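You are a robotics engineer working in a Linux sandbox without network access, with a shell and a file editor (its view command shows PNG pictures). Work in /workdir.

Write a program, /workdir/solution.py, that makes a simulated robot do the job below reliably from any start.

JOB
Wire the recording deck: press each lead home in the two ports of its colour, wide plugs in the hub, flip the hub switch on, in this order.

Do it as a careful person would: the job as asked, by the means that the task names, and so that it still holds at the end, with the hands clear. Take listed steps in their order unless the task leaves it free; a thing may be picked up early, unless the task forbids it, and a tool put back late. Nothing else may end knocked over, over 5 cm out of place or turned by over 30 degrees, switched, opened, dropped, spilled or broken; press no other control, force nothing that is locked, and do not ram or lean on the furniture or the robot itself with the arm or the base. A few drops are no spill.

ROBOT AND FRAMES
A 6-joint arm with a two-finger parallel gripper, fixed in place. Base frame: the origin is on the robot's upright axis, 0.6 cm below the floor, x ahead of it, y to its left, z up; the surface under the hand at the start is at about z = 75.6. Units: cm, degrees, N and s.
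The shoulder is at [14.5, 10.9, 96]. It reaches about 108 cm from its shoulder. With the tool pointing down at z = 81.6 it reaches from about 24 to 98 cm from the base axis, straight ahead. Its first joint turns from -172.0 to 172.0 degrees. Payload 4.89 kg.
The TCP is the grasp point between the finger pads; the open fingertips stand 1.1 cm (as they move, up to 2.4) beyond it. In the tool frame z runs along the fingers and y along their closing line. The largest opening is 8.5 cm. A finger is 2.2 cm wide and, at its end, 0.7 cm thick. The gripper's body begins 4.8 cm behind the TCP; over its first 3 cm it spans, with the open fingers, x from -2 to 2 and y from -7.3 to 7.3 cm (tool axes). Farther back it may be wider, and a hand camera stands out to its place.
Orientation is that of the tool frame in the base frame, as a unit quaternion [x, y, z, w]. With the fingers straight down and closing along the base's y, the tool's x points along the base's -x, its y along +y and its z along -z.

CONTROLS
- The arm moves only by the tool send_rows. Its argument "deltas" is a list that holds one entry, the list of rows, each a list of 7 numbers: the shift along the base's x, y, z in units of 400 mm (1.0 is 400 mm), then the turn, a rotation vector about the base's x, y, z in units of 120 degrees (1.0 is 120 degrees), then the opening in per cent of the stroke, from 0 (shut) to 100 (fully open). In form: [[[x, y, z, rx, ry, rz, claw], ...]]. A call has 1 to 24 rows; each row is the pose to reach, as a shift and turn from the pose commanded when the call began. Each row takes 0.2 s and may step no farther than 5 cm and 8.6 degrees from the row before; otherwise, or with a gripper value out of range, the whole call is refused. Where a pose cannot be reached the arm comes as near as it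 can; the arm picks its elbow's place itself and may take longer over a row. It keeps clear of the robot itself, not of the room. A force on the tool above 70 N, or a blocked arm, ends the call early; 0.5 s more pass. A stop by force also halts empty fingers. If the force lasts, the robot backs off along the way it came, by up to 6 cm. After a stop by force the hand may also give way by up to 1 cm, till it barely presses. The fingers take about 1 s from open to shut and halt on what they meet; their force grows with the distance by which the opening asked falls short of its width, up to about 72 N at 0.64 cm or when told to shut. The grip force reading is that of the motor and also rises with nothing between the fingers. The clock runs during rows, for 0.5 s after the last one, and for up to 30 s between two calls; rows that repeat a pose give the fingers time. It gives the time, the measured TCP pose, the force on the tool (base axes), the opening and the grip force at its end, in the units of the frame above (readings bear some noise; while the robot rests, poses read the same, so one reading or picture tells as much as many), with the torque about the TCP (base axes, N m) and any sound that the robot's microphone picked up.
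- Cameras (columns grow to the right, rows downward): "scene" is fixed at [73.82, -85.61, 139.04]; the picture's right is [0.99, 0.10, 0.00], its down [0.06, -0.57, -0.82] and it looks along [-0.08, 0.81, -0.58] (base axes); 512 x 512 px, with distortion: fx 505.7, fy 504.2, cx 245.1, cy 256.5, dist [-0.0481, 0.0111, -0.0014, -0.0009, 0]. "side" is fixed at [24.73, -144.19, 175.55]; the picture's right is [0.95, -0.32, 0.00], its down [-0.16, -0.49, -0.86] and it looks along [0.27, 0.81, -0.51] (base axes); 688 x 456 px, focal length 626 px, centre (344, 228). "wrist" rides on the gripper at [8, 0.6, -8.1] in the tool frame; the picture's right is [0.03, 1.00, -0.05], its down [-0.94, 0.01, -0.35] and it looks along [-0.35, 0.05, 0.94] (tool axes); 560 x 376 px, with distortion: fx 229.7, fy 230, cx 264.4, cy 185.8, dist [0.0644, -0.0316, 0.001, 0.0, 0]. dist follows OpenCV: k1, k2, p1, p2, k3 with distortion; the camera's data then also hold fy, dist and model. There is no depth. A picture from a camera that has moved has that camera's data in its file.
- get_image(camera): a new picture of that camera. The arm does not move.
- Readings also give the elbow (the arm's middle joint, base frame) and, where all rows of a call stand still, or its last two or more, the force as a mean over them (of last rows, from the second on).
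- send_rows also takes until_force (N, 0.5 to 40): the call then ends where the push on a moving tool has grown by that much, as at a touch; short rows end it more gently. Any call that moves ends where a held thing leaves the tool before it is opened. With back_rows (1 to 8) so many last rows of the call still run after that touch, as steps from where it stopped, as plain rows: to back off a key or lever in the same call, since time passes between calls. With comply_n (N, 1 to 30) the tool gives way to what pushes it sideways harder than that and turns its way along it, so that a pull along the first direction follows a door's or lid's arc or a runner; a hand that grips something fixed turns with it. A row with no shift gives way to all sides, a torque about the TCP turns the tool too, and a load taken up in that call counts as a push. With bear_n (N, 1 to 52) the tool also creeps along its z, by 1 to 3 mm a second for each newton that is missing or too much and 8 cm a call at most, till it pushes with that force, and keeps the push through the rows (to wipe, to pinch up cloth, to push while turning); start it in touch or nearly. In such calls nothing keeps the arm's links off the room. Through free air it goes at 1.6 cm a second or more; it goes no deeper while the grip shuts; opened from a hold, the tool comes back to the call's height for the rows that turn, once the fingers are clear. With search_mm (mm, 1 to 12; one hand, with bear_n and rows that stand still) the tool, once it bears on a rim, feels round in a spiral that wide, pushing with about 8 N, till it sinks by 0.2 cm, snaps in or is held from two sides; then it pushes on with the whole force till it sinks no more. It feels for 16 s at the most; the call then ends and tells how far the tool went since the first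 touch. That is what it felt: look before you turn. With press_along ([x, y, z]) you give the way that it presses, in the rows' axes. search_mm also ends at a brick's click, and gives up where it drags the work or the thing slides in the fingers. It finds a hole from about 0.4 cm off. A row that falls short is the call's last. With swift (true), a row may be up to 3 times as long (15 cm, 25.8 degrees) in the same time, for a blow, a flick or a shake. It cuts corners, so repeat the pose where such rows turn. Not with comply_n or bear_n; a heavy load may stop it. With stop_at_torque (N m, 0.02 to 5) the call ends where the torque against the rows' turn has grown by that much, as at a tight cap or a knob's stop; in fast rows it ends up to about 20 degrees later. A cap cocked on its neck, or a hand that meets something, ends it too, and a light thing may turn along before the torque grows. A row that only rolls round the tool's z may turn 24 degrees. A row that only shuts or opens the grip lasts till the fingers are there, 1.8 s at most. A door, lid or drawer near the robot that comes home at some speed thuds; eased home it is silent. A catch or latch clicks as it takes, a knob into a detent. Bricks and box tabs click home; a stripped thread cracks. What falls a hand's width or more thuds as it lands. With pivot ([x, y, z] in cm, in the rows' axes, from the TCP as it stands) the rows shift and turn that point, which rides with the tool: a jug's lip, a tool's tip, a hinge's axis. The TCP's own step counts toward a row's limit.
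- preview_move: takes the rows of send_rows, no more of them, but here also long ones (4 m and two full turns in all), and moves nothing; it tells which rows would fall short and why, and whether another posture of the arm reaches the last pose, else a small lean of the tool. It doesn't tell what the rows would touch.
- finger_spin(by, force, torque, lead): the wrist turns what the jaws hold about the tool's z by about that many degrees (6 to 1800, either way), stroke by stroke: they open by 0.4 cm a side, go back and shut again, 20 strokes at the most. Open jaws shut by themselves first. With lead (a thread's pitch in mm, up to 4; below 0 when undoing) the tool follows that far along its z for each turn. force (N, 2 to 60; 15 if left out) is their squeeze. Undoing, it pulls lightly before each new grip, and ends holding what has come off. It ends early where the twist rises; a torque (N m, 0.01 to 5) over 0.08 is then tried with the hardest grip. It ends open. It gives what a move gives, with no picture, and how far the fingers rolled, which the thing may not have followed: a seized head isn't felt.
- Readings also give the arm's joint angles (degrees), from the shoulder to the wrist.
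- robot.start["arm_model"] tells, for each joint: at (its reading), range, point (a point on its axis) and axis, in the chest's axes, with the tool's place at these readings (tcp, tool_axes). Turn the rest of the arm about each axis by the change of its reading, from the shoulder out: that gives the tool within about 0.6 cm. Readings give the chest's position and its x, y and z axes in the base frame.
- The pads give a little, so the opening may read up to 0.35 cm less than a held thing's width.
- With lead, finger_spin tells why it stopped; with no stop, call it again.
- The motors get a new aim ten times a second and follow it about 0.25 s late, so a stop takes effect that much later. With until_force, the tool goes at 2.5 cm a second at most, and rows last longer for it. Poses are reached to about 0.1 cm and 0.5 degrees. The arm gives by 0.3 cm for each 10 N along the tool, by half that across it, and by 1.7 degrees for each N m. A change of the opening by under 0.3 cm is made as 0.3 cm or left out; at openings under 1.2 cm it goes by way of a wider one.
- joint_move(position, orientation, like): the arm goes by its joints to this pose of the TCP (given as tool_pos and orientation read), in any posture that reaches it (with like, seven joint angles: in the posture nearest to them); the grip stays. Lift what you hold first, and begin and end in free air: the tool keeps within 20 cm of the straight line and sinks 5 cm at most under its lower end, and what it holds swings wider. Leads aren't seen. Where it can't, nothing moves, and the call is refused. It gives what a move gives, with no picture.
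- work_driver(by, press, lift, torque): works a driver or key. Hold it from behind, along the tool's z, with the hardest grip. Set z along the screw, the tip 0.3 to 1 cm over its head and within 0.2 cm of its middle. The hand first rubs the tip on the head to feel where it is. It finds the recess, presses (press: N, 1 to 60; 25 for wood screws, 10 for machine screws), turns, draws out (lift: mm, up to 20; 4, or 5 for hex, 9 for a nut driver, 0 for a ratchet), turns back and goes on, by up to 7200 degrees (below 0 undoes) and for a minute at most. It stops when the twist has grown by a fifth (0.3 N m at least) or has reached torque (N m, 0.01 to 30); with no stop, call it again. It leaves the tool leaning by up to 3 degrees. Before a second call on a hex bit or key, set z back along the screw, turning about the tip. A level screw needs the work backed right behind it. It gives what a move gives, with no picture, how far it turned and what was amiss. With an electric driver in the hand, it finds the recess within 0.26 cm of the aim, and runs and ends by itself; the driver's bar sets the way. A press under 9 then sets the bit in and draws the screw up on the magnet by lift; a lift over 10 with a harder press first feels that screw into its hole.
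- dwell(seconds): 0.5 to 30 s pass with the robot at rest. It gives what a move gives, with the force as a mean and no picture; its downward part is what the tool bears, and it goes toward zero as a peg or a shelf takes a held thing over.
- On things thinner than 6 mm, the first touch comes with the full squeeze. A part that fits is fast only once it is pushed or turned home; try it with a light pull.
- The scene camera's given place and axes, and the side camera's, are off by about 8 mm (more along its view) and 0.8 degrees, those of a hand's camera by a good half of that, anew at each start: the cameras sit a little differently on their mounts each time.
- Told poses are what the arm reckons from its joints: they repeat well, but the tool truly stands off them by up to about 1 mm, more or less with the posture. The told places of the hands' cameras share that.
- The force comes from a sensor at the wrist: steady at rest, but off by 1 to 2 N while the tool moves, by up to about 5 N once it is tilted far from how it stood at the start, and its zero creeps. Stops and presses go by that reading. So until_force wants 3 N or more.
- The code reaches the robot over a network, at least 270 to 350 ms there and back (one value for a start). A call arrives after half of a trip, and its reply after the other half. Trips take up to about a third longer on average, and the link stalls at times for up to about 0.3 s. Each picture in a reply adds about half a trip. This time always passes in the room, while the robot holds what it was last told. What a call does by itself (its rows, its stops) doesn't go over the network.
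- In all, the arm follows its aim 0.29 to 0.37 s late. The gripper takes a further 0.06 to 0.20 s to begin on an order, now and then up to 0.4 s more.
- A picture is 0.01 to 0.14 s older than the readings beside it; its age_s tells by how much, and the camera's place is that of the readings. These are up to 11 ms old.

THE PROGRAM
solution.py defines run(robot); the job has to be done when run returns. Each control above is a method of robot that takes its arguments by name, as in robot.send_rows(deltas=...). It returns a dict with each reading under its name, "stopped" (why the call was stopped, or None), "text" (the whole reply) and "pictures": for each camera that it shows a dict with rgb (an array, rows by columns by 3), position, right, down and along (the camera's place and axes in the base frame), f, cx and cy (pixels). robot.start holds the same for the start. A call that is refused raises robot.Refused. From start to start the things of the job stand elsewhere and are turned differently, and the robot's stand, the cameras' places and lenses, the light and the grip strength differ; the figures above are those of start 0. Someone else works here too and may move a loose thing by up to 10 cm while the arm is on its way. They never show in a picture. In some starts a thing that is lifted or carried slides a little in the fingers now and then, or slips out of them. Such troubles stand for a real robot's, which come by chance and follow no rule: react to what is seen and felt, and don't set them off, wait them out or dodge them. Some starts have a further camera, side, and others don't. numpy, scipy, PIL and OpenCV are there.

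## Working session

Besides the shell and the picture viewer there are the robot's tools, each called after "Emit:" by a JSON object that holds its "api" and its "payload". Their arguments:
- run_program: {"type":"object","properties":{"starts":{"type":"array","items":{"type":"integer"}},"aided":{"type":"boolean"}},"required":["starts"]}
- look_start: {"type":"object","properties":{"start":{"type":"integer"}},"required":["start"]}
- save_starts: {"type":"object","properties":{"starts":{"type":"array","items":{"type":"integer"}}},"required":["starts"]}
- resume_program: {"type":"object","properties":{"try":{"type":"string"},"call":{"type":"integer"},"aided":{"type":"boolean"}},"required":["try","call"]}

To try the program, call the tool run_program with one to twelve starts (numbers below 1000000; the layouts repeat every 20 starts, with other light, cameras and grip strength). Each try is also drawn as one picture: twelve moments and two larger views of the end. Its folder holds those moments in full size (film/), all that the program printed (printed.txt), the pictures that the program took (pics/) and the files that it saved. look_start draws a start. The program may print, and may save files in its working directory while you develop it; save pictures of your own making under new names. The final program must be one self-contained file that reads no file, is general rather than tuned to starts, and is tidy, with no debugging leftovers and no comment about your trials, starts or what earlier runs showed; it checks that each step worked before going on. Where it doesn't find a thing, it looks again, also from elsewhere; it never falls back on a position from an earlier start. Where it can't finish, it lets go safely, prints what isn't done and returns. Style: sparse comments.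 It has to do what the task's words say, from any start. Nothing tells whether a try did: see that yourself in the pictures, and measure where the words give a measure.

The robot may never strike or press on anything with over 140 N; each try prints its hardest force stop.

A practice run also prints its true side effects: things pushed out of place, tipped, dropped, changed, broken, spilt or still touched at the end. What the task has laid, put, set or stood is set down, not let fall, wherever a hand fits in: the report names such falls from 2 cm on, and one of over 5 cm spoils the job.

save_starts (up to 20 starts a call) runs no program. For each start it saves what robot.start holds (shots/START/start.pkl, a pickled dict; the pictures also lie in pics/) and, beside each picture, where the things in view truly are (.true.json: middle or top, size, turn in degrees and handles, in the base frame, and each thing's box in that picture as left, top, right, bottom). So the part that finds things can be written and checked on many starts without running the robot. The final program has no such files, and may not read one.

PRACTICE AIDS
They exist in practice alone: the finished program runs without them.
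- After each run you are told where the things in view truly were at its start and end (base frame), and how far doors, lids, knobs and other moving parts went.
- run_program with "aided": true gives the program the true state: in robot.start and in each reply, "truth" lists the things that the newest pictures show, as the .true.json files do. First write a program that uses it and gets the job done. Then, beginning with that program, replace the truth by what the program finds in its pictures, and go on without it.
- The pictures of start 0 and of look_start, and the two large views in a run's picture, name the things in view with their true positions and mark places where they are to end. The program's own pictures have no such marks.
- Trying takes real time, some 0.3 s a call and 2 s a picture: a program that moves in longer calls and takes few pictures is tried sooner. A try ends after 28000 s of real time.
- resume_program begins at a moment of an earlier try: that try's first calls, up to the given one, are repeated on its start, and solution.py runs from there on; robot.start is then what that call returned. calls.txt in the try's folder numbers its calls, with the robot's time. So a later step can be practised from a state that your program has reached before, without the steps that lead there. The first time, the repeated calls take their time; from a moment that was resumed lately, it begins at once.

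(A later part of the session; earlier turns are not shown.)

```bash
cd /workdir && sed -n 290,352p src/g_job.py && cat src/f_plan.py src/dev.py
```

```text
        raise LookupError("the deck is out of sight")

    def plug_at(self, port, views):
        """The plug that the views show in this port, or None."""
        body = body_points(port.kind)
        views = sorted(views, key=lambda v: abs(v.pose.p[1] - port.y) - 30 * seen(v, seat(port)(body)).mean())[:3]
        plug = best_fit(Plug(port.colour, port.kind, seat(port), 0), views, (0.6, 0.08, 0.05, 2, 2, 2),
                        [Pose((x, 0, 0)) for x in (0, -0.5, -1)])
        shown = [coverage(plug, [view], body) for view in views]
        note(f'   seat {port.colour} {port.y:.1f}', plug.pose.p - seat(port).p, round(plug.score, 2), np.array(shown)) if abs(plug.pose.p[0] + 1.35) > 0.14 or plug.score < 0.35 or max(shown) < 0.8 or min(shown) < 0.45 else 0 #DEV
        return plug if np.mean(shown) > (0.2 if self.arm.latched >= len(self.deck.seated) else 0.5) else None

    def secure(self, port, middle):
        """Levers a held plug home and notes what has become of it."""
        latched = self.arm.latched
        self.stuck.discard(port)
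        self.deck.seated.discard(port)
        if self.lever(port, middle):
            self.deck.seated.add(port)
            if self.arm.latched <= latched:
                self.stuck.add(port)

    def check_seats(self, views):
        """Forgets plugs that have left their ports, and sees to one that is loose; True if all are fast."""
        found = {port: plug for port in self.deck.seated if (plug := self.plug_at(port, views))}
        self.deck.seated = set(found)
        if self.arm.latched >= len(found):
            self.arm.latched, self.stuck = len(found), set()
            return True
        port = min(found, key=lambda p: found[p].pose.p[0] - 0.5 * (p in self.stuck) + 0.2 * self.shifts[p])
        self.shifts[port] += 1
        note(f'  -> again {port.colour} {port.y:.1f}', round(found[port].pose.p[0], 2)) #DEV
        middle = (found[port].pose.p[0], port.y, PORT_Z)
        tool = Pose(middle, rot("x", WALL_ROLL * by_wall(port))) * hand_at((-0.45, 0), -0.45, 0, 8)
        if self.descend(tool, 2 * port.kind.half_width + 0.8, 0.3) and self.shut():
            self.secure(port, middle)
        return False

    def draw_back(self):
        """Draws the deck back toward its first place, with the fingertips on a bare spot."""
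        arm = self.arm
        spots = lattice(np.arange(-24.0, -9), np.arange(-29.0, 25), 0).reshape(-1, 3)
        ways = ((arm.frame.inv() * self.deck.first_frame)(spots) - spots)[:, :2]
        crowd = on_map(cv2.blur(sum(self.tops.values()), (40, 40)), spots)
        best = np.argmax(np.linalg.norm(ways, axis=1) + 0.1 * abs(spots[:, 1]) - 50 * crowd)
        tool = hand_at(spots[best, :2], 0, 0, 0)
        note('  -> draw back', spots[best], ways[best]) #DEV
        if self.descend(tool, 0, 0.2):
            way = ways[best] * (1 + 0.6 / np.linalg.norm(ways[best]))
            arm.move(tool.shifted(z=-2.2), tool.shifted(*way, -2.2), step=0.3)
            note('   drawn', arm.pose.p - tool.p, arm.force, extra(arm.reply)) #DEV
            arm.move(arm.pose.shifted(z=1), step=0.5)

    def read_leads(self, views):
        """Finds the leads that aren't wired yet; True if all of them are in sight."""
        self.views = [mask_fixtures(view, self.deck) for view in views]
        self.tops = top_maps(self.views)
        self.plugs = find_plugs(self.views, self.tops, self.deck.vacant)
        colours = sorted({port.colour for port in self.deck.vacant})
        self.leads = [lead for c in colours if (lead := find_lead(c, self.tops[c], self.plugs))]
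        return len(self.leads) == len(colours)

    def grasp_for(self, plug, port, close=(), seen_as=None):


BERTHS = np.linspace(-27, 27, 11)
HALF_LANE = 4.6
LOOP_LENGTH = 17.3


def shared(one, two):
    """How far ranges overlap; below zero, the gap between them."""
    return np.minimum(one[..., 1], two[..., 1]) - np.maximum(one[..., 0], two[..., 0])


def remote(lane, span):
    return ramp(shared(lane, span), -2, -14)


def touch(one, two):
    """How far two leads lie across each other, from 0 to 1."""
    return (distance_to(one.cord, two.cord).min() < 0.45) * ramp(shared(one.lane, two.lane), 0.5, 3.5)


def stacking(contact, levels):
    """How much the lead of each column lies on top of the lead of each row."""
    return (levels > levels[:, None]) * contact


def plan_work(leads, levels, efforts, deck):
    """The next lead, with the berth to lay it in, or with None if it is to be wired.

    A seated cord traps what lies under it, so leads are moved until they can be wired in an
    order in which each lies on top and comes to lie over no loose one."""
    count = len(leads)
    spans = np.array([deck.span(lead.colour) for lead in leads])
    begun = np.array([deck.begun(lead.colour) for lead in leads])
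    ranks = np.array(list(permutations(range(count))))
    precedes = (ranks[:, :, None] < ranks[:, None]).reshape(len(ranks), -1).astype(float)
    encloses = shared(spans[:, None], spans) >= np.ptp(spans, axis=1)
    berths = BERTHS[:, None] + (-HALF_LANE, HALF_LANE)
    crossed = sum((0.7 * ramp(shared(berths, deck.span(port.colour)), 0, 3) for port in deck.seated), 0 * BERTHS)

    def weigh(spent, step, lanes, contact, levels):
        stack = stacking(contact, levels)
        buries = ramp(shared(spans[:, None] + (-2, 2), lanes), 0.3, 3.5)
        orders = precedes @ (3 * buries + 3 * stack + 2.5 * encloses + 4 * begun).ravel()
        fetching = np.maximum(1.6 * remote(lanes, spans), 0.8 * stack.max(0)).sum() + 0.3 * stack.sum()
        step = step or (leads[ranks[orders.argmin()].argmin()], None)
        return spent + orders.min() + fetching, spent, step, lanes, contact, levels

    contact = np.array([[touch(one, two) for one in leads] for two in leads])
    best = weigh(0, None, np.array([lead.lane for lead in leads]), contact, levels)
    plans = [best]
    for depth in range(5):
        longer = []
        for _, spent, step, lanes, contact, levels in plans:
            costs = spent + efforts + 9 * begun + 3 * stacking(contact, levels).sum(1)
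            for k, b in np.argwhere((costs[:, None] < best[0]) & (abs(lanes.mean(1)[:, None] - BERTHS) > 6)):
                moved, touching = np.arange(count) == k, contact.copy()
                touching[k] = touching[:, k] = ramp(shared(berths[b], lanes), 0, 2.5)
                longer.append(weigh(costs[k] + crossed[b], step if depth else (leads[k], BERTHS[b]),
                                    np.where(moved[:, None], berths[b], lanes), touching,
                                    np.where(moved, levels.max() + 1, levels)))
        plans = sorted(longer, key=lambda plan: plan[0])[:50]
        best = min([best] + plans, key=lambda plan: plan[0])
    note('  plan', round(best[0], 1), ' '.join(f'{l.colour[0].upper()}[{l.lane[0]:.0f},{l.lane[1]:.0f}]{len(l.plugs)}' + (f'>{q.mean():.0f}' if q[0] != l.lane[0] else '') for l, q in zip(leads, best[3]))) #DEV
    return best[2]


def loop_place(colour, middle, leeway, tops):
    """Where the bend of a lead is best laid so that it and its plugs rest on the bare deck."""
    others = np.clip(sum(top for other, top in tops.items() if other != colour), 0, 1)
    crowd = cv2.blur(np.maximum(others, np.float32(0.5 * (abs(MAP_Y) > DECK_SIZE[1] / 2 - 0.5))), (55, 45))
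    places = lattice(np.arange(-25.5, -22.4, 0.5), np.arange(BERTHS[0], BERTHS[-1], 0.5), 0).reshape(-1, 3)
    cost = ((places[:, 1] - middle) / leeway) ** 2 + 0.1 * abs(places[:, 0] + 25)
    cost += 6 * on_map(cv2.blur(others, (27, 33)), places)
    cost += sum(6 * on_map(crowd, places + (LOOP_LENGTH, y, 0)) for y in (-3.7, 3.7))
    return places[cost.argmin()]


def free_spots(colour, start, leads, tops, deck):
    """Places for laying down the end of a lead that lies at start, the best first, with their costs."""
    spots = lattice(np.arange(-14, -5.4, 0.75), np.arange(-27, 24.1, 0.75), 0).reshape(-1, 3)
    others = np.clip(sum(tops.values()) - 0.7 * tops[colour], 0, 1)
    way = distance_to(start[None], spots)
    cost = 14 * on_map(cv2.blur(others, (50, 55)), spots) + 0.08 * way + 1.5 * ramp(way, 4, 2)
    cost += 0.05 * abs(spots[:, 0] + 8) + 0.03 * np.maximum(-shared(spots[:, (1, 1)], deck.span(colour)), 0)
    for lead in leads:
        if lead.colour != colour:
            cost += ramp(shared(spots[:, (1, 1)], lead.lane), -3, 0)
            continue
        for mate in (plug.pose.p for plug in lead.plugs if np.linalg.norm(plug.pose.p - start) > 0.9):
            cost += 2 * ramp(distance_to(mate[None], spots), 6.5, 3)
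            cost += 1.5 * ((spots[:, 1] - mate[1]) * (start[1] - mate[1]) < 0)
    order = np.argsort(cost)
    return spots[order], cost[order]


import pickle as _pk, traceback as _tb
from PIL import Image as _Im
np.set_printoptions(precision=2, suppress=True, linewidth=200)
DEV_ROUNDS = 34
_D = {'notes': None, 'job': None, 'robot': None, 'save': True}
def note(*a):
    if _D['notes'] is None: _D['notes'] = open('notes.txt', 'w')
    print(*a, file=_D['notes'], flush=True)
class Logger:
    def __init__(s, robot):
        s._r = robot; s.start = robot.start; s.Refused = robot.Refused; s.log = [('start', {}, robot.start)]; s.truth = []
    def __getattr__(s, name):
        def call(**kw):
            r = getattr(s._r, name)(**kw)
            q = dict(r)
            if r.get('pictures'):
                q['pictures'] = {c: {**p, 'rgb': cv2.imencode('.png', np.asarray(p['rgb'], np.uint8))[1]} for c, p in r['pictures'].items()}
                s.truth = r.get('truth', [])
            else: q.pop('truth', None)
            s.log.append((name, kw, q))
            return r
        return call
def ncalls(): return len(_D['robot'].log) - 1
def register(job):
    _D['job'] = job; a = job.arm
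    note('frame', a.frame.p, round(a.frame.yaw, 1), a.mount.p, ' '.join(f'{p.colour[0]}{p.y:.2f}' for p in job.deck.ports))
def extra(r, n=60):
    return [l[:n] for l in r['text'].split('\n') if not l.startswith(('chest', 'elbow', 'joint', 'time', 'tool_pos', 'orient', 'force', 'mean f', 'wrist_t', 'opening', 'gripper_f'))] or ''
def leverage(arm):
    e = arm.pose((-1.1, 0, 2.41)); F = np.array(arm.reply['force']) @ arm.frame.R
    return f"P {-(np.array(arm.reply['wrist_torque']) @ arm.frame.R * 100 + np.cross(arm.pose.p - e, F))[1] / 2.8:.0f}"
def tell(self, port, s):
    arm = self.arm; t = ''
    if not _D['robot'].truth: return
    for q in arm.listen(arm.robot.get_image(camera='wrist'))['truth']:
        P = arm.frame.inv()(q['centre'])
        if q['name'] == f'{port.kind.name} {port.colour} plug' and abs(P[1] - port.y) < 2.5 and P[0] > -3.5:
            t = f"plug {P - (0, port.y, 0)} yaw {(q['yaw'] - arm.frame.yaw) % 180 - 90:.0f} tilt {q['tilt'] - 90}"
    note('     @' + s, arm.pose((-1.1, 0, 2.41)) - (0, port.y, 0), t)
def _true(plug):
    F = _D['job'].arm.frame
    T = [(F.inv() * Pose(t['centre'], rot('z', t['yaw'] + 90)) * Pose((2.1 - t['size'][2] / 2, 0, 0)), t['tilt']) for t in _D['robot'].truth if t['name'] == f'{plug.kind.name} {plug.colour} plug']
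    if not T: return ''
    P, tilt = min(T, key=lambda t: np.linalg.norm(t[0].p - plug.pose.p))
    return f'true {plug.pose.inv()(P.p)} {wrap(P.yaw - plug.pose.yaw):.0f} tilt {tilt}'
def _draw(v, plugs, s):
    im = cv2.resize(np.clip(v.balanced * 70, 0, 255).astype(np.uint8), None, fx=s, fy=s, interpolation=cv2.INTER_CUBIC)
    for p in plugs:
        for q in (v.project(p.pose(silhouette(p, v)[0])) + .5) * s - .5: cv2.circle(im, tuple(np.round(q).astype(int).tolist()), 0, (255, 0, 255), -1)
    return im
def _crop(im, q, name):
    if _D['save']: _Im.fromarray(cv2.getRectSubPix(im, (300, 300), (float(q[0]), float(q[1])))).save(f'd{ncalls():04d}_{name}.jpg', quality=90)
def show_grasp(job, plug, g, v):
    t = flat(plug.pose).inv() * g.tool
    note('   grasp', f'cost {g.cost:.2f} firm {g.firm} body {g.on_body} gap {g.gap:.2f}' + (f' PART {(g.landing.p - g.tool.p).round(1)}' if g.landing else ''), t((0, 0, SHUT_REACH)), f'skew {heading(t):.0f} lean {np.degrees(np.arcsin(-g.tool.R[2, 0])):.0f} z {plug.pose.p[2]:.2f}', _true(plug))
    im = _draw(v, [plug], 2)
    for s in (1, -1):
        c = g.tool([(x, s * (g.gap / 2 + y), SHUT_REACH) for x, y in ((-1.1, 0), (1.1, 0), (1.1, .72), (-1.1, .72))])
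        cv2.polylines(im, [np.round(v.project(c) * 2).astype(np.int32)], True, (0, 255, 255))
    _crop(im, v.project(plug.pose((-1, 0, 0))) * 2, 'grasp')
def show_pinch(tool, v, gap):
    im = _draw(v, [], 2)
    for s in (1, -1):
        c = tool([(x, s * (gap / 2 + y), SHUT_REACH) for x, y in ((-1.1, 0), (1.1, 0), (1.1, .72), (-1.1, .72))])
        cv2.polylines(im, [np.round(v.project(c) * 2).astype(np.int32)], True, (0, 255, 255))
    _crop(im, v.project(tool((0, 0, SHUT_REACH))) * 2, 'grasp')
def keep_state(job):
    a, d = job.arm, job.deck
    _D.setdefault('frames', []).append((ncalls(), a.frame.p, a.frame.R, [k for k, p in enumerate(d.ports) if p in d.seated]))
    _D.setdefault('levels', {})[ncalls()] = dict(job.levels), dict(job.shifts)
    if _D['save']: _pk.dump({'fix': (a.mount_fix.p, a.mount_fix.R), 'told': (a.told_mount.p, a.told_mount.R), 'ports': [(p.colour, p.y) for p in d.ports], 'frames': _D['frames'], 'levels': _D['levels']}, open('cal.pkl', 'wb'))
def show_held(job, plug, hold, fit, v):
    d = (job.arm.pose * hold).inv() * fit.pose
    note('   held', d.p, f'pitch {Rotation.from_matrix(d.R).as_rotvec(degrees=True)[1]:.1f} score {fit.score:.2f} kept {plug.score:.2f}', _true(fit))
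    _crop(_draw(v, [fit], 3), v.project(fit.pose.p) * 3, 'held')
def show_round(job, views, plugs):
    cells = lattice(np.arange(-31, 3, .1), np.arange(-44, 36, .1), 0.5); tot = 0; wt = 1e-12
    for v in views:
        px = v.project(cells); s = cells - v.pose.p; w = (sample(v.clear, px) > .99) * (s[..., 2] ** 2 / (s ** 2).sum(-1)) ** 25
        tot = tot + sample(v.balanced, px) * w[..., None]; wt = wt + w[..., None]
    im = np.clip(tot / wt * 70, 0, 255).astype(np.uint8)
    for p in plugs:
        c = p.pose([(x * 1.3, y * p.kind.half_width, 0) for x, y in ((-1, -1), (1, -1), (1.8, 0), (1, 1), (-1, 1))])
        cv2.polylines(im, [np.round((c[:, 1::-1] + (44, 31)) * 10).astype(np.int32)], True, (255, 0, 255))
    cv2.putText(im, f'call {ncalls()}', (5, 15), 0, .5, (255, 255, 255))
    if _D['save']: _Im.fromarray(im).save(f'd{ncalls():04d}_round.jpg', quality=90)
_run = run
def run(robot):
    _D['robot'] = robot = Logger(robot)
    try: _run(robot)
    except Exception: note(_tb.format_exc()); print('EXC')
    finally:
        if _D['save']: _pk.dump(robot.log, open('log.pkl', 'wb'))
```

```bash
cd /workdir && cat src/f_grasp.py src/a_geom.py src/b_deck.py
```

```text
WALL_Y = 33.7
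HUB_HALF = 10.8
SHUT_REACH = 2.41
PINCH_GAP = 1.5
LOW_FLOOR, HIGH_FLOOR = 0.07, 0.47
LOCAL_X, LOCAL_Y = np.arange(-12, 5.01, CELL), np.arange(-7, 7.01, CELL)

# A firm grasp is good for pressing the plug home; any other only serves to lay it elsewhere.
# With a landing, the fingers come down there shut and push raised cords aside on their way in.
Grasp = namedtuple("Grasp", "cost tool gap firm on_body landing")


@lru_cache(maxsize=None)
def hand_points(gap):
    """Points all over the gripper, in the tool frame."""
    half = gap / 2
    links = [(1.1, half, half, 0, 3.8), (1.1, half + PAD_THICK, half + PAD_THICK, 0, 3.8),
             (0.8, half + 1.45, half + 1.45, 1.3, 3), (0.8, half + 1.45, half + 3.0, 3, 4.2),
             (1.95, half + 0.2, 0.5, 3.8, 10), (1.95, half + 1.9, 2.2, 3.8, 10),
             (1.2, half + 3.0, 6.5, 4.2, 8), (1.2, 6.5, 6.5, 8, 10),
             (4.0, 1.5, 1.5, 10.2, 24), (1.6, 4.2, 4.2, 10.2, 24), (4.5, 4.5, 4.5, 24, 34)]
    points = [(x * deep, side * (y0 + t * (y1 - y0)), SHUT_REACH - h0 - t * (h1 - h0))
              for deep, y0, y1, h0, h1 in links
              for x, side, t in product((-1, 0, 1), (-1, 1), np.linspace(0, 1, 5))]
    camera, connector = box(6, 10.3, 2.8, 2.2) - (0, 0, 8.7), box(-6.5, -3.5, 2.2, 2.5) - (0, 0, 11.5)
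    return np.vstack([points, camera, connector])


class Deck:
    """The ports, those of them that hold their plugs, and the room left for the hand."""

    def __init__(self, frame, ports):
        self.frame, self.ports, self.seated = frame, ports, set()
        self.first_frame = frame
        self.microphone_y = max((p.y for p in ports if p.colour == "orange"), key=abs)

    @property
    def vacant(self):
        return [port for port in self.ports if port not in self.seated]

    @property
    def slid(self):
        middle = (-FACE_FROM_MIDDLE, 0, 0)
        return np.linalg.norm(self.frame(middle) - self.first_frame(middle))

    def span(self, colour):
        return np.sort([port.y for port in self.ports if port.colour == colour])

    def begun(self, colour):
        return any(port.colour == colour for port in self.seated)

    def open(self, span):
        return not any(span[0] < port.y < span[1] for port in self.seated)

    def crossed(self, lead, frame=Pose()):
        """Whether the lead's plugs lie in the other order than their ports, along this frame's y."""
        plugs = sorted(lead.plugs, key=lambda plug: frame.inv()(plug.pose.p)[1])
        ports = sorted((port for port in self.ports if port.colour == lead.colour), key=lambda port: port.y)
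        return len(plugs) == 2 and plugs[0].kind != ports[0].kind

    def fits(self, tool, gap, wall=WALL_Y):
        x, y, z = tool(hand_points(round(gap, 1))).T
        blocked = (y > wall) | (x > -0.1) & (z < np.where(y > HUB_HALF, 6.5, 5.1))
        blocked |= (x > 2.4) & (z < 7.5)
        blocked |= (x > 0.8) & (z < 9.8) & (abs(y - self.microphone_y) < 2.2)
        for port in self.seated:
            blocked |= (x > -3.7) & (z < 3.1) & (abs(y - port.y) < port.kind.half_width + 0.15)
        place = self.frame(tool.p)
        wrist = heading(tool) + wrap(self.frame.yaw - np.degrees(np.arctan2(place[1], place[0])) + 12)
        return abs(wrist) < 160 and not blocked.any()

    def admits(self, port, hold, leeway=0.0):
        """Whether there is room for the hand once a plug held like this is home."""
        return self.fits(seat(port).shifted(x=-leeway) * hold.inv(), 2 * port.kind.half_width, WALL_Y + 0.6)


def by_wall(port):
    return port.y > WALL_Y - 8


def heading(tool):
    return np.degrees(np.arctan2(-tool.R[0, 1], tool.R[1, 1]))


def centred(pose, tool):
    """Where a plug comes to lie in the tool frame as the pads close on its flanks."""
    local = tool.inv() * pose
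    along = local.R[:, 0] * (1, 0, 1)
    along /= np.linalg.norm(along)
    across = np.array([0, np.sign(local.R[1, 1]), 0])
    return Pose(local.p * (1, 0, 1), np.c_[along, across, np.cross(along, across)])


def hull(views, points, layer):
    """How surely these points are filled: the least that any view which sees them shows."""
    least = np.full(points.shape[:-1], 2, np.float32)
    for view in views:
        least = np.minimum(least, sample(layer(view) + 2 * (1 - view.free), view.project(points), 2.0))
    return np.where(least > 1.01, 0, least)


def on_local(image, points):
    return sample(image, (points[..., ::-1] - (LOCAL_Y[0], LOCAL_X[0])) / CELL)


def direction(degrees):
    return np.stack([np.cos(np.radians(degrees)), np.sin(np.radians(degrees))], -1)


def trace_cord(own):
    """Follows the cord from the sleeve on a local map: rows of x, y and heading, 0.4 cm apart."""
    own = cv2.GaussianBlur(own, (0, 0), 1.5)
    path = [(SLEEVE_END, 0.0, 0.0)]
    bends = lattice(*[(0, -4, 4, -9, 9, -15, 15)] * 2, 0).reshape(-1, 3)[:, (0, 1, 1, 2, 2)]
    while len(path) < 19:
        angles = path[-1][2] + bends.cumsum(1)
        ahead = path[-1][:2] - 0.4 * direction(angles).cumsum(1)
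        merit = on_local(own, ahead) @ (0.3, 0.25, 0.15, 0.15, 0.15) - 0.0003 * (bends ** 2).sum(1)
        best = merit.argmax()
        if merit[best] < 0.2:
            break
        path.append((*ahead[best, 0], angles[best, 0]))


def surroundings(plug, plugs, views, deck):
    """Local maps round a plug: solid things, lying, low and raised cords; and the course of its own cord."""
    ground = flat(plug.pose)(lattice(LOCAL_X, LOCAL_Y, 0))
    views = sorted(views, key=lambda v: np.linalg.norm(v.pose.p - plug.pose.p))[:4]
    solid = np.float32(on_ground(ground)[..., 2] > ground[..., 2] + 0.1)
    for other in plugs:
        x, y, _ = np.moveaxis(flat(other.pose).inv()(ground), -1, 0)
        solid += (abs(x) < BODY_HALF + 0.05) & (abs(y) < other.kind.half_width + 0.05)
        solid += (x > SLEEVE_END) & (x < 0) & (abs(y) < 0.35)
        solid += (x > 0) & (x < BODY_HALF + other.kind.tip) & (abs(y) < other.kind.tip_half_width)
    cord = trace_cord(np.maximum(*(hull(views, ground + (0, 0, z), lambda v: v.member[plug.colour]) for z in (0.2, 0.5))))
    cells = lattice(LOCAL_X, LOCAL_Y, 0)[..., :2]
    gaps = cKDTree(outline_of(plug.kind, cord)).query(cells, distance_upper_bound=0.3)[0]
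    outside = np.float32(ramp(gaps, 0.12, 0.22) * (abs(cells[..., 1]) >= half_widths(plug.kind, cells[..., 0])))

    lying, low, raised = (outside * hull(views, ground + (0, 0, z), lambda v: v.thin) for z in (0.25, 0.8, 1.15))
    raised = np.maximum(raised, hull(views, ground + (0, 0, 1.2), lambda v: (1 - v.member[plug.colour]) * v.thin))
    for colour, z in product({port.colour for port in deck.seated}, (1.6, 2, 2.4, 2.8)):
        cords = hull(views, ground + (0, 0, z), lambda v: v.member[colour] * v.thin)
        raised = np.maximum(raised, cords * outside if colour == plug.colour else cords)
    return np.dstack([solid * outside, lying, low, ramp(raised, 0.3, 0.8)]), cord


def half_widths(kind, xs):
    return np.select([xs < SLEEVE_END, xs < -BODY_HALF - 0.01, xs < BODY_HALF + 0.01, xs < BODY_HALF + kind.tip],
                     [0, 0.35, kind.half_width, kind.tip_half_width])


def outline_of(kind, cord):
    xs = np.arange(SLEEVE_END, BODY_HALF + kind.tip, 0.1)
    fine = ndimage.zoom(cord, (4, 1), order=1, mode="nearest")
    return np.vstack([np.c_[xs, side * half_widths(kind, xs)] for side in (-1, 1)]
                     + [fine[:, :2] + r * direction(fine[:, 2] + 90) for r in (-0.2, 0, 0.2)]
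                     + [lattice(x, np.linspace(-1, 1, 15) * kind.half_width, 0)[:, :2] for x in (-BODY_HALF, BODY_HALF)])


def finger_places(kind, clutter, cord):
    """Yields places for the open fingers round body or cord, with what stands in their way."""
    outline = outline_of(kind, cord)
    anchors = [(x, 0, 0, skew) for x in (-0.45, -0.15, -0.8, 0.3, 0.8, 1.3, 1.75, -1.25, -1.75)
               for skew in (0, -12, 12, -25, 25, -40, 40)]
    anchors += [(*row, skew) for row in cord[2:-2:2] for skew in (0, -15, 15, -35, 35, -55, 55)]
    lengthwise, outward = np.linspace(-1.15, 1.15, 13)[:, None, None], np.arange(-2.45, 1.3, 0.1)[:, None]
    for x, y, angle, skew in anchors:
        along, across = direction(angle + skew), direction(angle + skew + 90)
        near = outline[abs((outline - (x, y)) @ along) < PAD_HALF + 0.15] - (x, y)
        faces, in_way = [], np.zeros(5)
        for side in (across, -across):
            edge = (near @ side).max()
            strips = on_local(clutter, (x, y) + lengthwise * along + (edge + outward) * side).sum(0)
            swept = (0.02 * strips * (edge + outward > 0)).cumsum(0)[-5:]
            choices = np.c_[np.minimum(swept / (0.03, 0.2, 0.3, 0.3), (9, 1, 1, 1)), (0.3, 0.14, 0.05, 0.01, 0)]
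            best = np.argmin(choices @ (2, 1, 0.5, 0.5, 1))
            faces.append(edge + 0.12 + 0.1 * best)
            in_way += choices[best]
        middle = (x, y) + across * (faces[0] - faces[1]) / 2
        yield middle, angle + skew, sum(faces), np.copysign(np.hypot(x, y), x), abs(skew), in_way


def landing_place(middle, angle, clutter, cord):
    """Where shut fingers best come down beside raised cords, on the same side as the plug's cord, and its cost."""
    axes = direction(np.array([angle, angle + 90]))
    offsets = lattice((0, -0.7, -1.4), np.arange(-3, 3.1, 0.3), 0).reshape(-1, 3)[:, :2]
    places = middle + offsets @ axes
    footprint = lattice(np.linspace(-1.4, 1.4, 15), np.linspace(-1.1, 1.1, 23), 0).reshape(-1, 3)[:, :2] @ axes
    solid, _, _, raised = 0.02 * on_local(clutter, places[:, None] + footprint).sum(1).T
    to_cord = np.linspace(places, cord[:8][-1, :2], 60)
    parted = on_local(cv2.blur(clutter[..., 3], (3, 3)), to_cord).max(0)
    costs = 3.2 * np.minimum((solid + raised) / 0.3, 1) + 2 * parted + 0.1 * np.linalg.norm(offsets, axis=1)
    return places[costs.argmin()], costs.min()


def hand_at(middle, floor, angle, lean):
    """The tool's pose with the lowest edge of its fingertips at the height of the floor."""
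    tips = Pose((*middle, floor + PAD_HALF * abs(np.sin(np.radians(lean)))), attitude(angle, lean))
    return tips * Pose((0, 0, -SHUT_REACH))


def repeats(tool, tried):
    apart = [(np.sum((tool.p - t.p) ** 2), np.sum((tool.R - t.R) ** 2)) for t in tried]
    return sum(1.4 * np.exp(-shift - turn) + 0.7 * np.exp(-shift / 4) for shift, turn in apart)


def plan_grasp(plug, port, plugs, views, deck, tried=()):
    """The best grasp of a loose plug; tool poses that were tried in vain are avoided."""
    clutter, cord = surroundings(plug, plugs, views, deck)
    options, on_deck = [], not on_ground(plug.pose(plug_parts(plug.kind)[0] / 2))[:, 2].any()
    for middle, angle, gap, offset, skew, in_way in finger_places(plug.kind, clutter, cord):
        solid, lying, low, raised, tight = in_way
        on_body, floor = abs(offset) < 2, LOW_FLOOR
        landing, approach = None, 3.2 * raised
        if on_body and approach > 0.5:
            place, cost = landing_place(middle, angle, clutter, cord)
            if 0.4 + cost + low < approach:
                landing, approach = place, 0.4 + cost + low
        cost = 2 * solid + approach + tight + 0.012 * skew
        if not on_body:
            cost += 0.7 + 0.07 * abs(offset) + 1.6 * lying
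        elif lying > 0.4:
            cost, floor = cost + 0.8 + 0.4 * abs(offset + 0.45), HIGH_FLOOR
        else:
            cost += 1.6 * lying + 0.25 * abs(offset + 0.45)
        leans = {8: 0, 2: 0.05, 20: 0.2, -12: 0.3, 33: 0.5, -25: 0.5}
        if floor == HIGH_FLOOR or offset > 0.5:
            leans = {2: 0, 8: 0.15, -12: 0.7, 20: 0.9}
        for (lean, extra), flip in product(leans.items(), (0, 180)):
            firm = on_deck and -0.9 < offset < 0 and skew < 30 and 0 < lean < 10 and not flip
            place = (middle, floor, angle + flip, lean, gap, on_body, landing)
            options.append((cost + extra + 2 + flip / 300, False, place))
            if firm:
                options.append((cost + extra, True, place))

    ground, best = flat(plug.pose), Grasp(np.inf, None, 0, False, False, None)
    top = plug.pose.p[2] - ground.p[2] + plug.kind.half_height
    for cost, firm, (middle, floor, angle, lean, gap, on_body, landing) in sorted(options, key=lambda o: o[0]):
        if cost >= best.cost:
            break
        tool = ground * hand_at(middle, floor, angle, lean)
        landing = None if landing is None else ground * hand_at(landing, top + 0.15, angle, lean)
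        cost += repeats(tool, tried)
        if cost < best.cost and deck.fits(tool, gap) and (not landing or deck.fits(landing, 0)):
            if not firm or deck.admits(port, centred(plug.pose, tool)):
                best = Grasp(cost, tool, gap, firm, on_body, landing)
    return best


def plan_pinch(lead, wish, view, deck, tried):
    """A pinch of the cord where the wish costs least: its cost, place, tool pose and opening.

    The place's x points across the cord, to the side where the plugs lie."""
    spot = lead.cord[wish(lead.cord).argmin()]
    origin = spot + (4, 0, 0)
    cells = origin + lattice(LOCAL_X, LOCAL_Y, 0)
    pixels = view.project(cells)
    own, leads = sample(view.member[lead.colour] * view.thin, pixels), sample(view.thin, pixels)
    points = cells[(own > 0.5) & (distance_to(lead.cord, cells) < 1)][:, :2]
    lengthwise, outward = np.linspace(-1.3, 1.3, 14)[:, None, None], np.arange(-23, 24) / 10
    best = np.inf, None, None, 0
    for point in points[::6]:
        near = points[np.linalg.norm(points - point, axis=1) < 1.2]
        if len(near) < 20:
            continue
        middle = near.mean(0)
        spreads, axes = np.linalg.eigh(np.cov(near.T))
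        across = axes[:, 0] * np.sign(axes[:, 0] @ (lead.ends.mean(0)[:2] - middle))
        patch = middle - origin[:2] + lengthwise * axes[:, 1] + outward[:, None] * across
        others, itself = on_local(leads - own, patch).sum(0), on_local(own, patch).sum(0)
        in_way, gap = min(((others + itself * (abs(outward) > gap / 2 - 0.1))[abs(outward) < gap / 2 + 0.9].sum() - gap, gap)
                          for gap in (PINCH_GAP, 2.1, 2.8))
        cost = wish(middle) + 0.03 * in_way + 2 * ramp(spreads[1], 0.35, 0.15) + 1.5 * ramp(spreads[0], 0.04, 0.08)
        place = Pose((*middle, 0), rot("z", np.degrees(np.arctan2(across[1], across[0]))))
        floor = on_ground(place(box(-1.5, 1.5, PAD_HALF, 0)))[:, 2].max()
        cost += 1.5 * (floor - on_ground(place.p)[2])
        for side, lean in product((90, -90), (0, 20, 35)):
            tool = place * hand_at((0, 0), floor, side, lean)
            total = cost + lean / 40 + 0.2 * ((side < 0) != deck.crossed(lead, place)) + repeats(tool, tried)
            if total < best[0] and deck.fits(tool, gap):
                best = total, place, tool, gap
    return best
"""Wire the recording deck: seat the twelve plugs in their ports, then slide the hub switch on.

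Lengths are in cm. The deck frame has its origin on the deck's top under the middle of the
row of ports, x into the ports, y along the row and z up.
"""
from collections import Counter, namedtuple
from functools import lru_cache
from itertools import permutations, product

import cv2
import numpy as np
from scipy import ndimage
from scipy.optimize import least_squares
from scipy.spatial import cKDTree
from scipy.spatial.transform import Rotation

DECK_Z = 76.4
DECK_SIZE = (33.0, 63.0)
DECK_THICK = 1.2
FACE_FROM_MIDDLE = 10.5
NEAR_EDGE = -26.2


def rot(axis, degrees):
    return Rotation.from_euler(axis, degrees, degrees=True).as_matrix()


def rotvec(vector):
    return cv2.Rodrigues(np.asarray(vector, float))[0]


def wrap(degrees):
    return (degrees + 180) % 360 - 180


class Pose:
    """A rigid frame: p is its origin and the columns of R are its axes."""

    def __init__(self, p=(0, 0, 0), R=np.eye(3)):
        self.p, self.R = np.array(p, float), np.array(R, float)

    def __call__(self, points):
        return np.asarray(points, float) @ self.R.T + self.p

    def __mul__(self, other):
        return Pose(self(other.p), self.R @ other.R)

    def inv(self):
        return Pose(-self.p @ self.R, self.R.T)

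    def shifted(self, x=0.0, y=0.0, z=0.0):
        return Pose(self.p + (x, y, z), self.R)

    @property
    def yaw(self):
        return np.degrees(np.arctan2(self.R[1, 0], self.R[0, 0]))


def between(start, goal, step, turn):
    """Poses on the way to the goal, at most so many cm and degrees apart."""
    spin = Rotation.from_matrix(goal.R @ start.R.T).as_rotvec()
    count = int(max(np.linalg.norm(goal.p - start.p) / step, np.degrees(np.linalg.norm(spin)) / turn)) + 1
    return [Pose(start.p + t * (goal.p - start.p), rotvec(t * spin) @ start.R)
            for t in np.arange(1, count + 1) / count]


def lattice(xs, ys, zs):
    return np.stack(np.meshgrid(xs, ys, zs, indexing="ij"), -1).squeeze()


def sample(image, uv, outside=0.0):
    flat = uv.reshape(-1, 2).astype(np.float32)
    count = len(flat)
    flat = np.resize(flat, (count // 1024 + 1, 1024, 2))
    values = cv2.remap(image, flat, None, cv2.INTER_LINEAR, borderValue=(outside,) * 4)
    values = values.reshape((-1,) + image.shape[2:])[:count]
    return values.reshape(uv.shape[:-1] + image.shape[2:])


class View:
    """A picture with its lens; pose is the camera's place in the frame worked in."""

    def __init__(self, picture):
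        self.rgb = np.asarray(picture["rgb"], np.float32)
        axes = np.array([picture["right"], picture["down"], picture["along"]], float).T
        self.told = Pose(picture["position"], Rotation.from_matrix(axes).as_matrix())
        self.pose = self.told
        self.focal = np.array([picture["f"], picture.get("fy", picture["f"])], float)
        self.centre = np.array([picture["cx"], picture["cy"]], float)
        self.dist = np.array(picture.get("dist", np.zeros(5)), float)
        self.clear = np.ones(self.rgb.shape[:2], np.float32)

    def project(self, points, pose=None):
        pose = pose or self.pose
        q = (np.asarray(points, float) - pose.p) @ pose.R
        depth = np.maximum(q[..., 2], 1e-3)
        x, y = q[..., 0] / depth, q[..., 1] / depth
        k1, k2, p1, p2, k3 = self.dist
        r2 = np.minimum(x * x + y * y, 2.6)
        gain = 1 + r2 * (k1 + r2 * (k2 + r2 * k3))
        x, y = np.clip(x, -9, 9), np.clip(y, -9, 9)
        u = x * gain + 2 * p1 * x * y + p2 * (r2 + 2 * x * x)
        v = y * gain + 2 * p2 * x * y + p1 * (r2 + 2 * y * y)
        return np.stack([u, v], -1) * self.focal + self.centre


def warmth(view):
    rgb = cv2.GaussianBlur(view.rgb, (0, 0), 0.8) + 8
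    return np.clip(np.log((rgb[..., 0] + rgb[..., 1]) / (2 * rgb[..., 2])), -0.1, 0.7)


def deck_outline(margin):
    """Points just off the plate's near side and its two ends, from the plate's middle."""
    hx, hy = DECK_SIZE[0] / 2, DECK_SIZE[1] / 2
    xs, ys = np.arange(1 - hx, hx - 7), np.arange(1 - hy, hy)
    return np.vstack([lattice(-hx - margin, ys, 0), lattice(xs, hy + margin, 0),
                      lattice(xs, -hy - margin, 0)])


def find_deck(views):
    """The grey plate on the wooden table, as a rough deck frame."""
    axis = np.arange(-130.0, 130.0)
    tops = [sample(warmth(v), v.project(lattice(axis, axis, DECK_Z)), np.nan)
            for v in views]
    best = (-1, None)
    for yaw in np.arange(-180, 180, 2.0):
        turned = lattice(np.arange(10.0, 130), np.arange(-110.0, 110), 0) @ rot("z", yaw).T
        score = 0
        for top in tops:
            image = sample(top, turned[..., 1::-1] - axis[0], np.nan)
            across = np.nan_to_num(np.clip(np.roll(image, 1, 0) - np.roll(image, -1, 0), -0.3, 0.3))
            along = np.nan_to_num(np.clip(np.roll(image, 1, 1) - np.roll(image, -1, 1), -0.3, 0.3))
            across = np.roll(cv2.blur(across, (int(DECK_SIZE[1]), 3)), int(DECK_SIZE[0] / 2), 0)
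            along = np.roll(cv2.blur(along, (3, int(DECK_SIZE[0]) - 6)), 3, 0)
            half = int(DECK_SIZE[1] / 2)
            score = score + 2 * across + np.roll(along, half, 1) - np.roll(along, -half, 1)
        peak = np.unravel_index(np.argmax(score), score.shape)
        if score[peak] > best[0]:
            best = (score[peak], np.array([*turned[peak][:2], yaw]))

    maps = [warmth(v) for v in views]

    def contrast(guess, margin):
        plate = Pose((*guess[:2], DECK_Z), rot("z", guess[2]))
        steps = [sample(m, v.project(plate(deck_outline(margin))), np.nan)
                 - sample(m, v.project(plate(deck_outline(-margin))), np.nan)
                 for v, m in zip(views, maps)]
        return np.nan_to_num(np.clip(steps, -0.3, 0.3)).mean()

    guess = best[1]
    for step in (1.0, 1.0, 0.5, 0.5, 0.25):
        trials = guess + step * lattice(*[(0, -1, 1)] * 3).reshape(-1, 3)
        guess = max(trials, key=lambda t: contrast(t, 1.5) + contrast(t, 0.6))
    plate = Pose((*guess[:2], DECK_Z), rot("z", guess[2]))
    return plate * Pose((FACE_FROM_MIDDLE, 0, 0))
```

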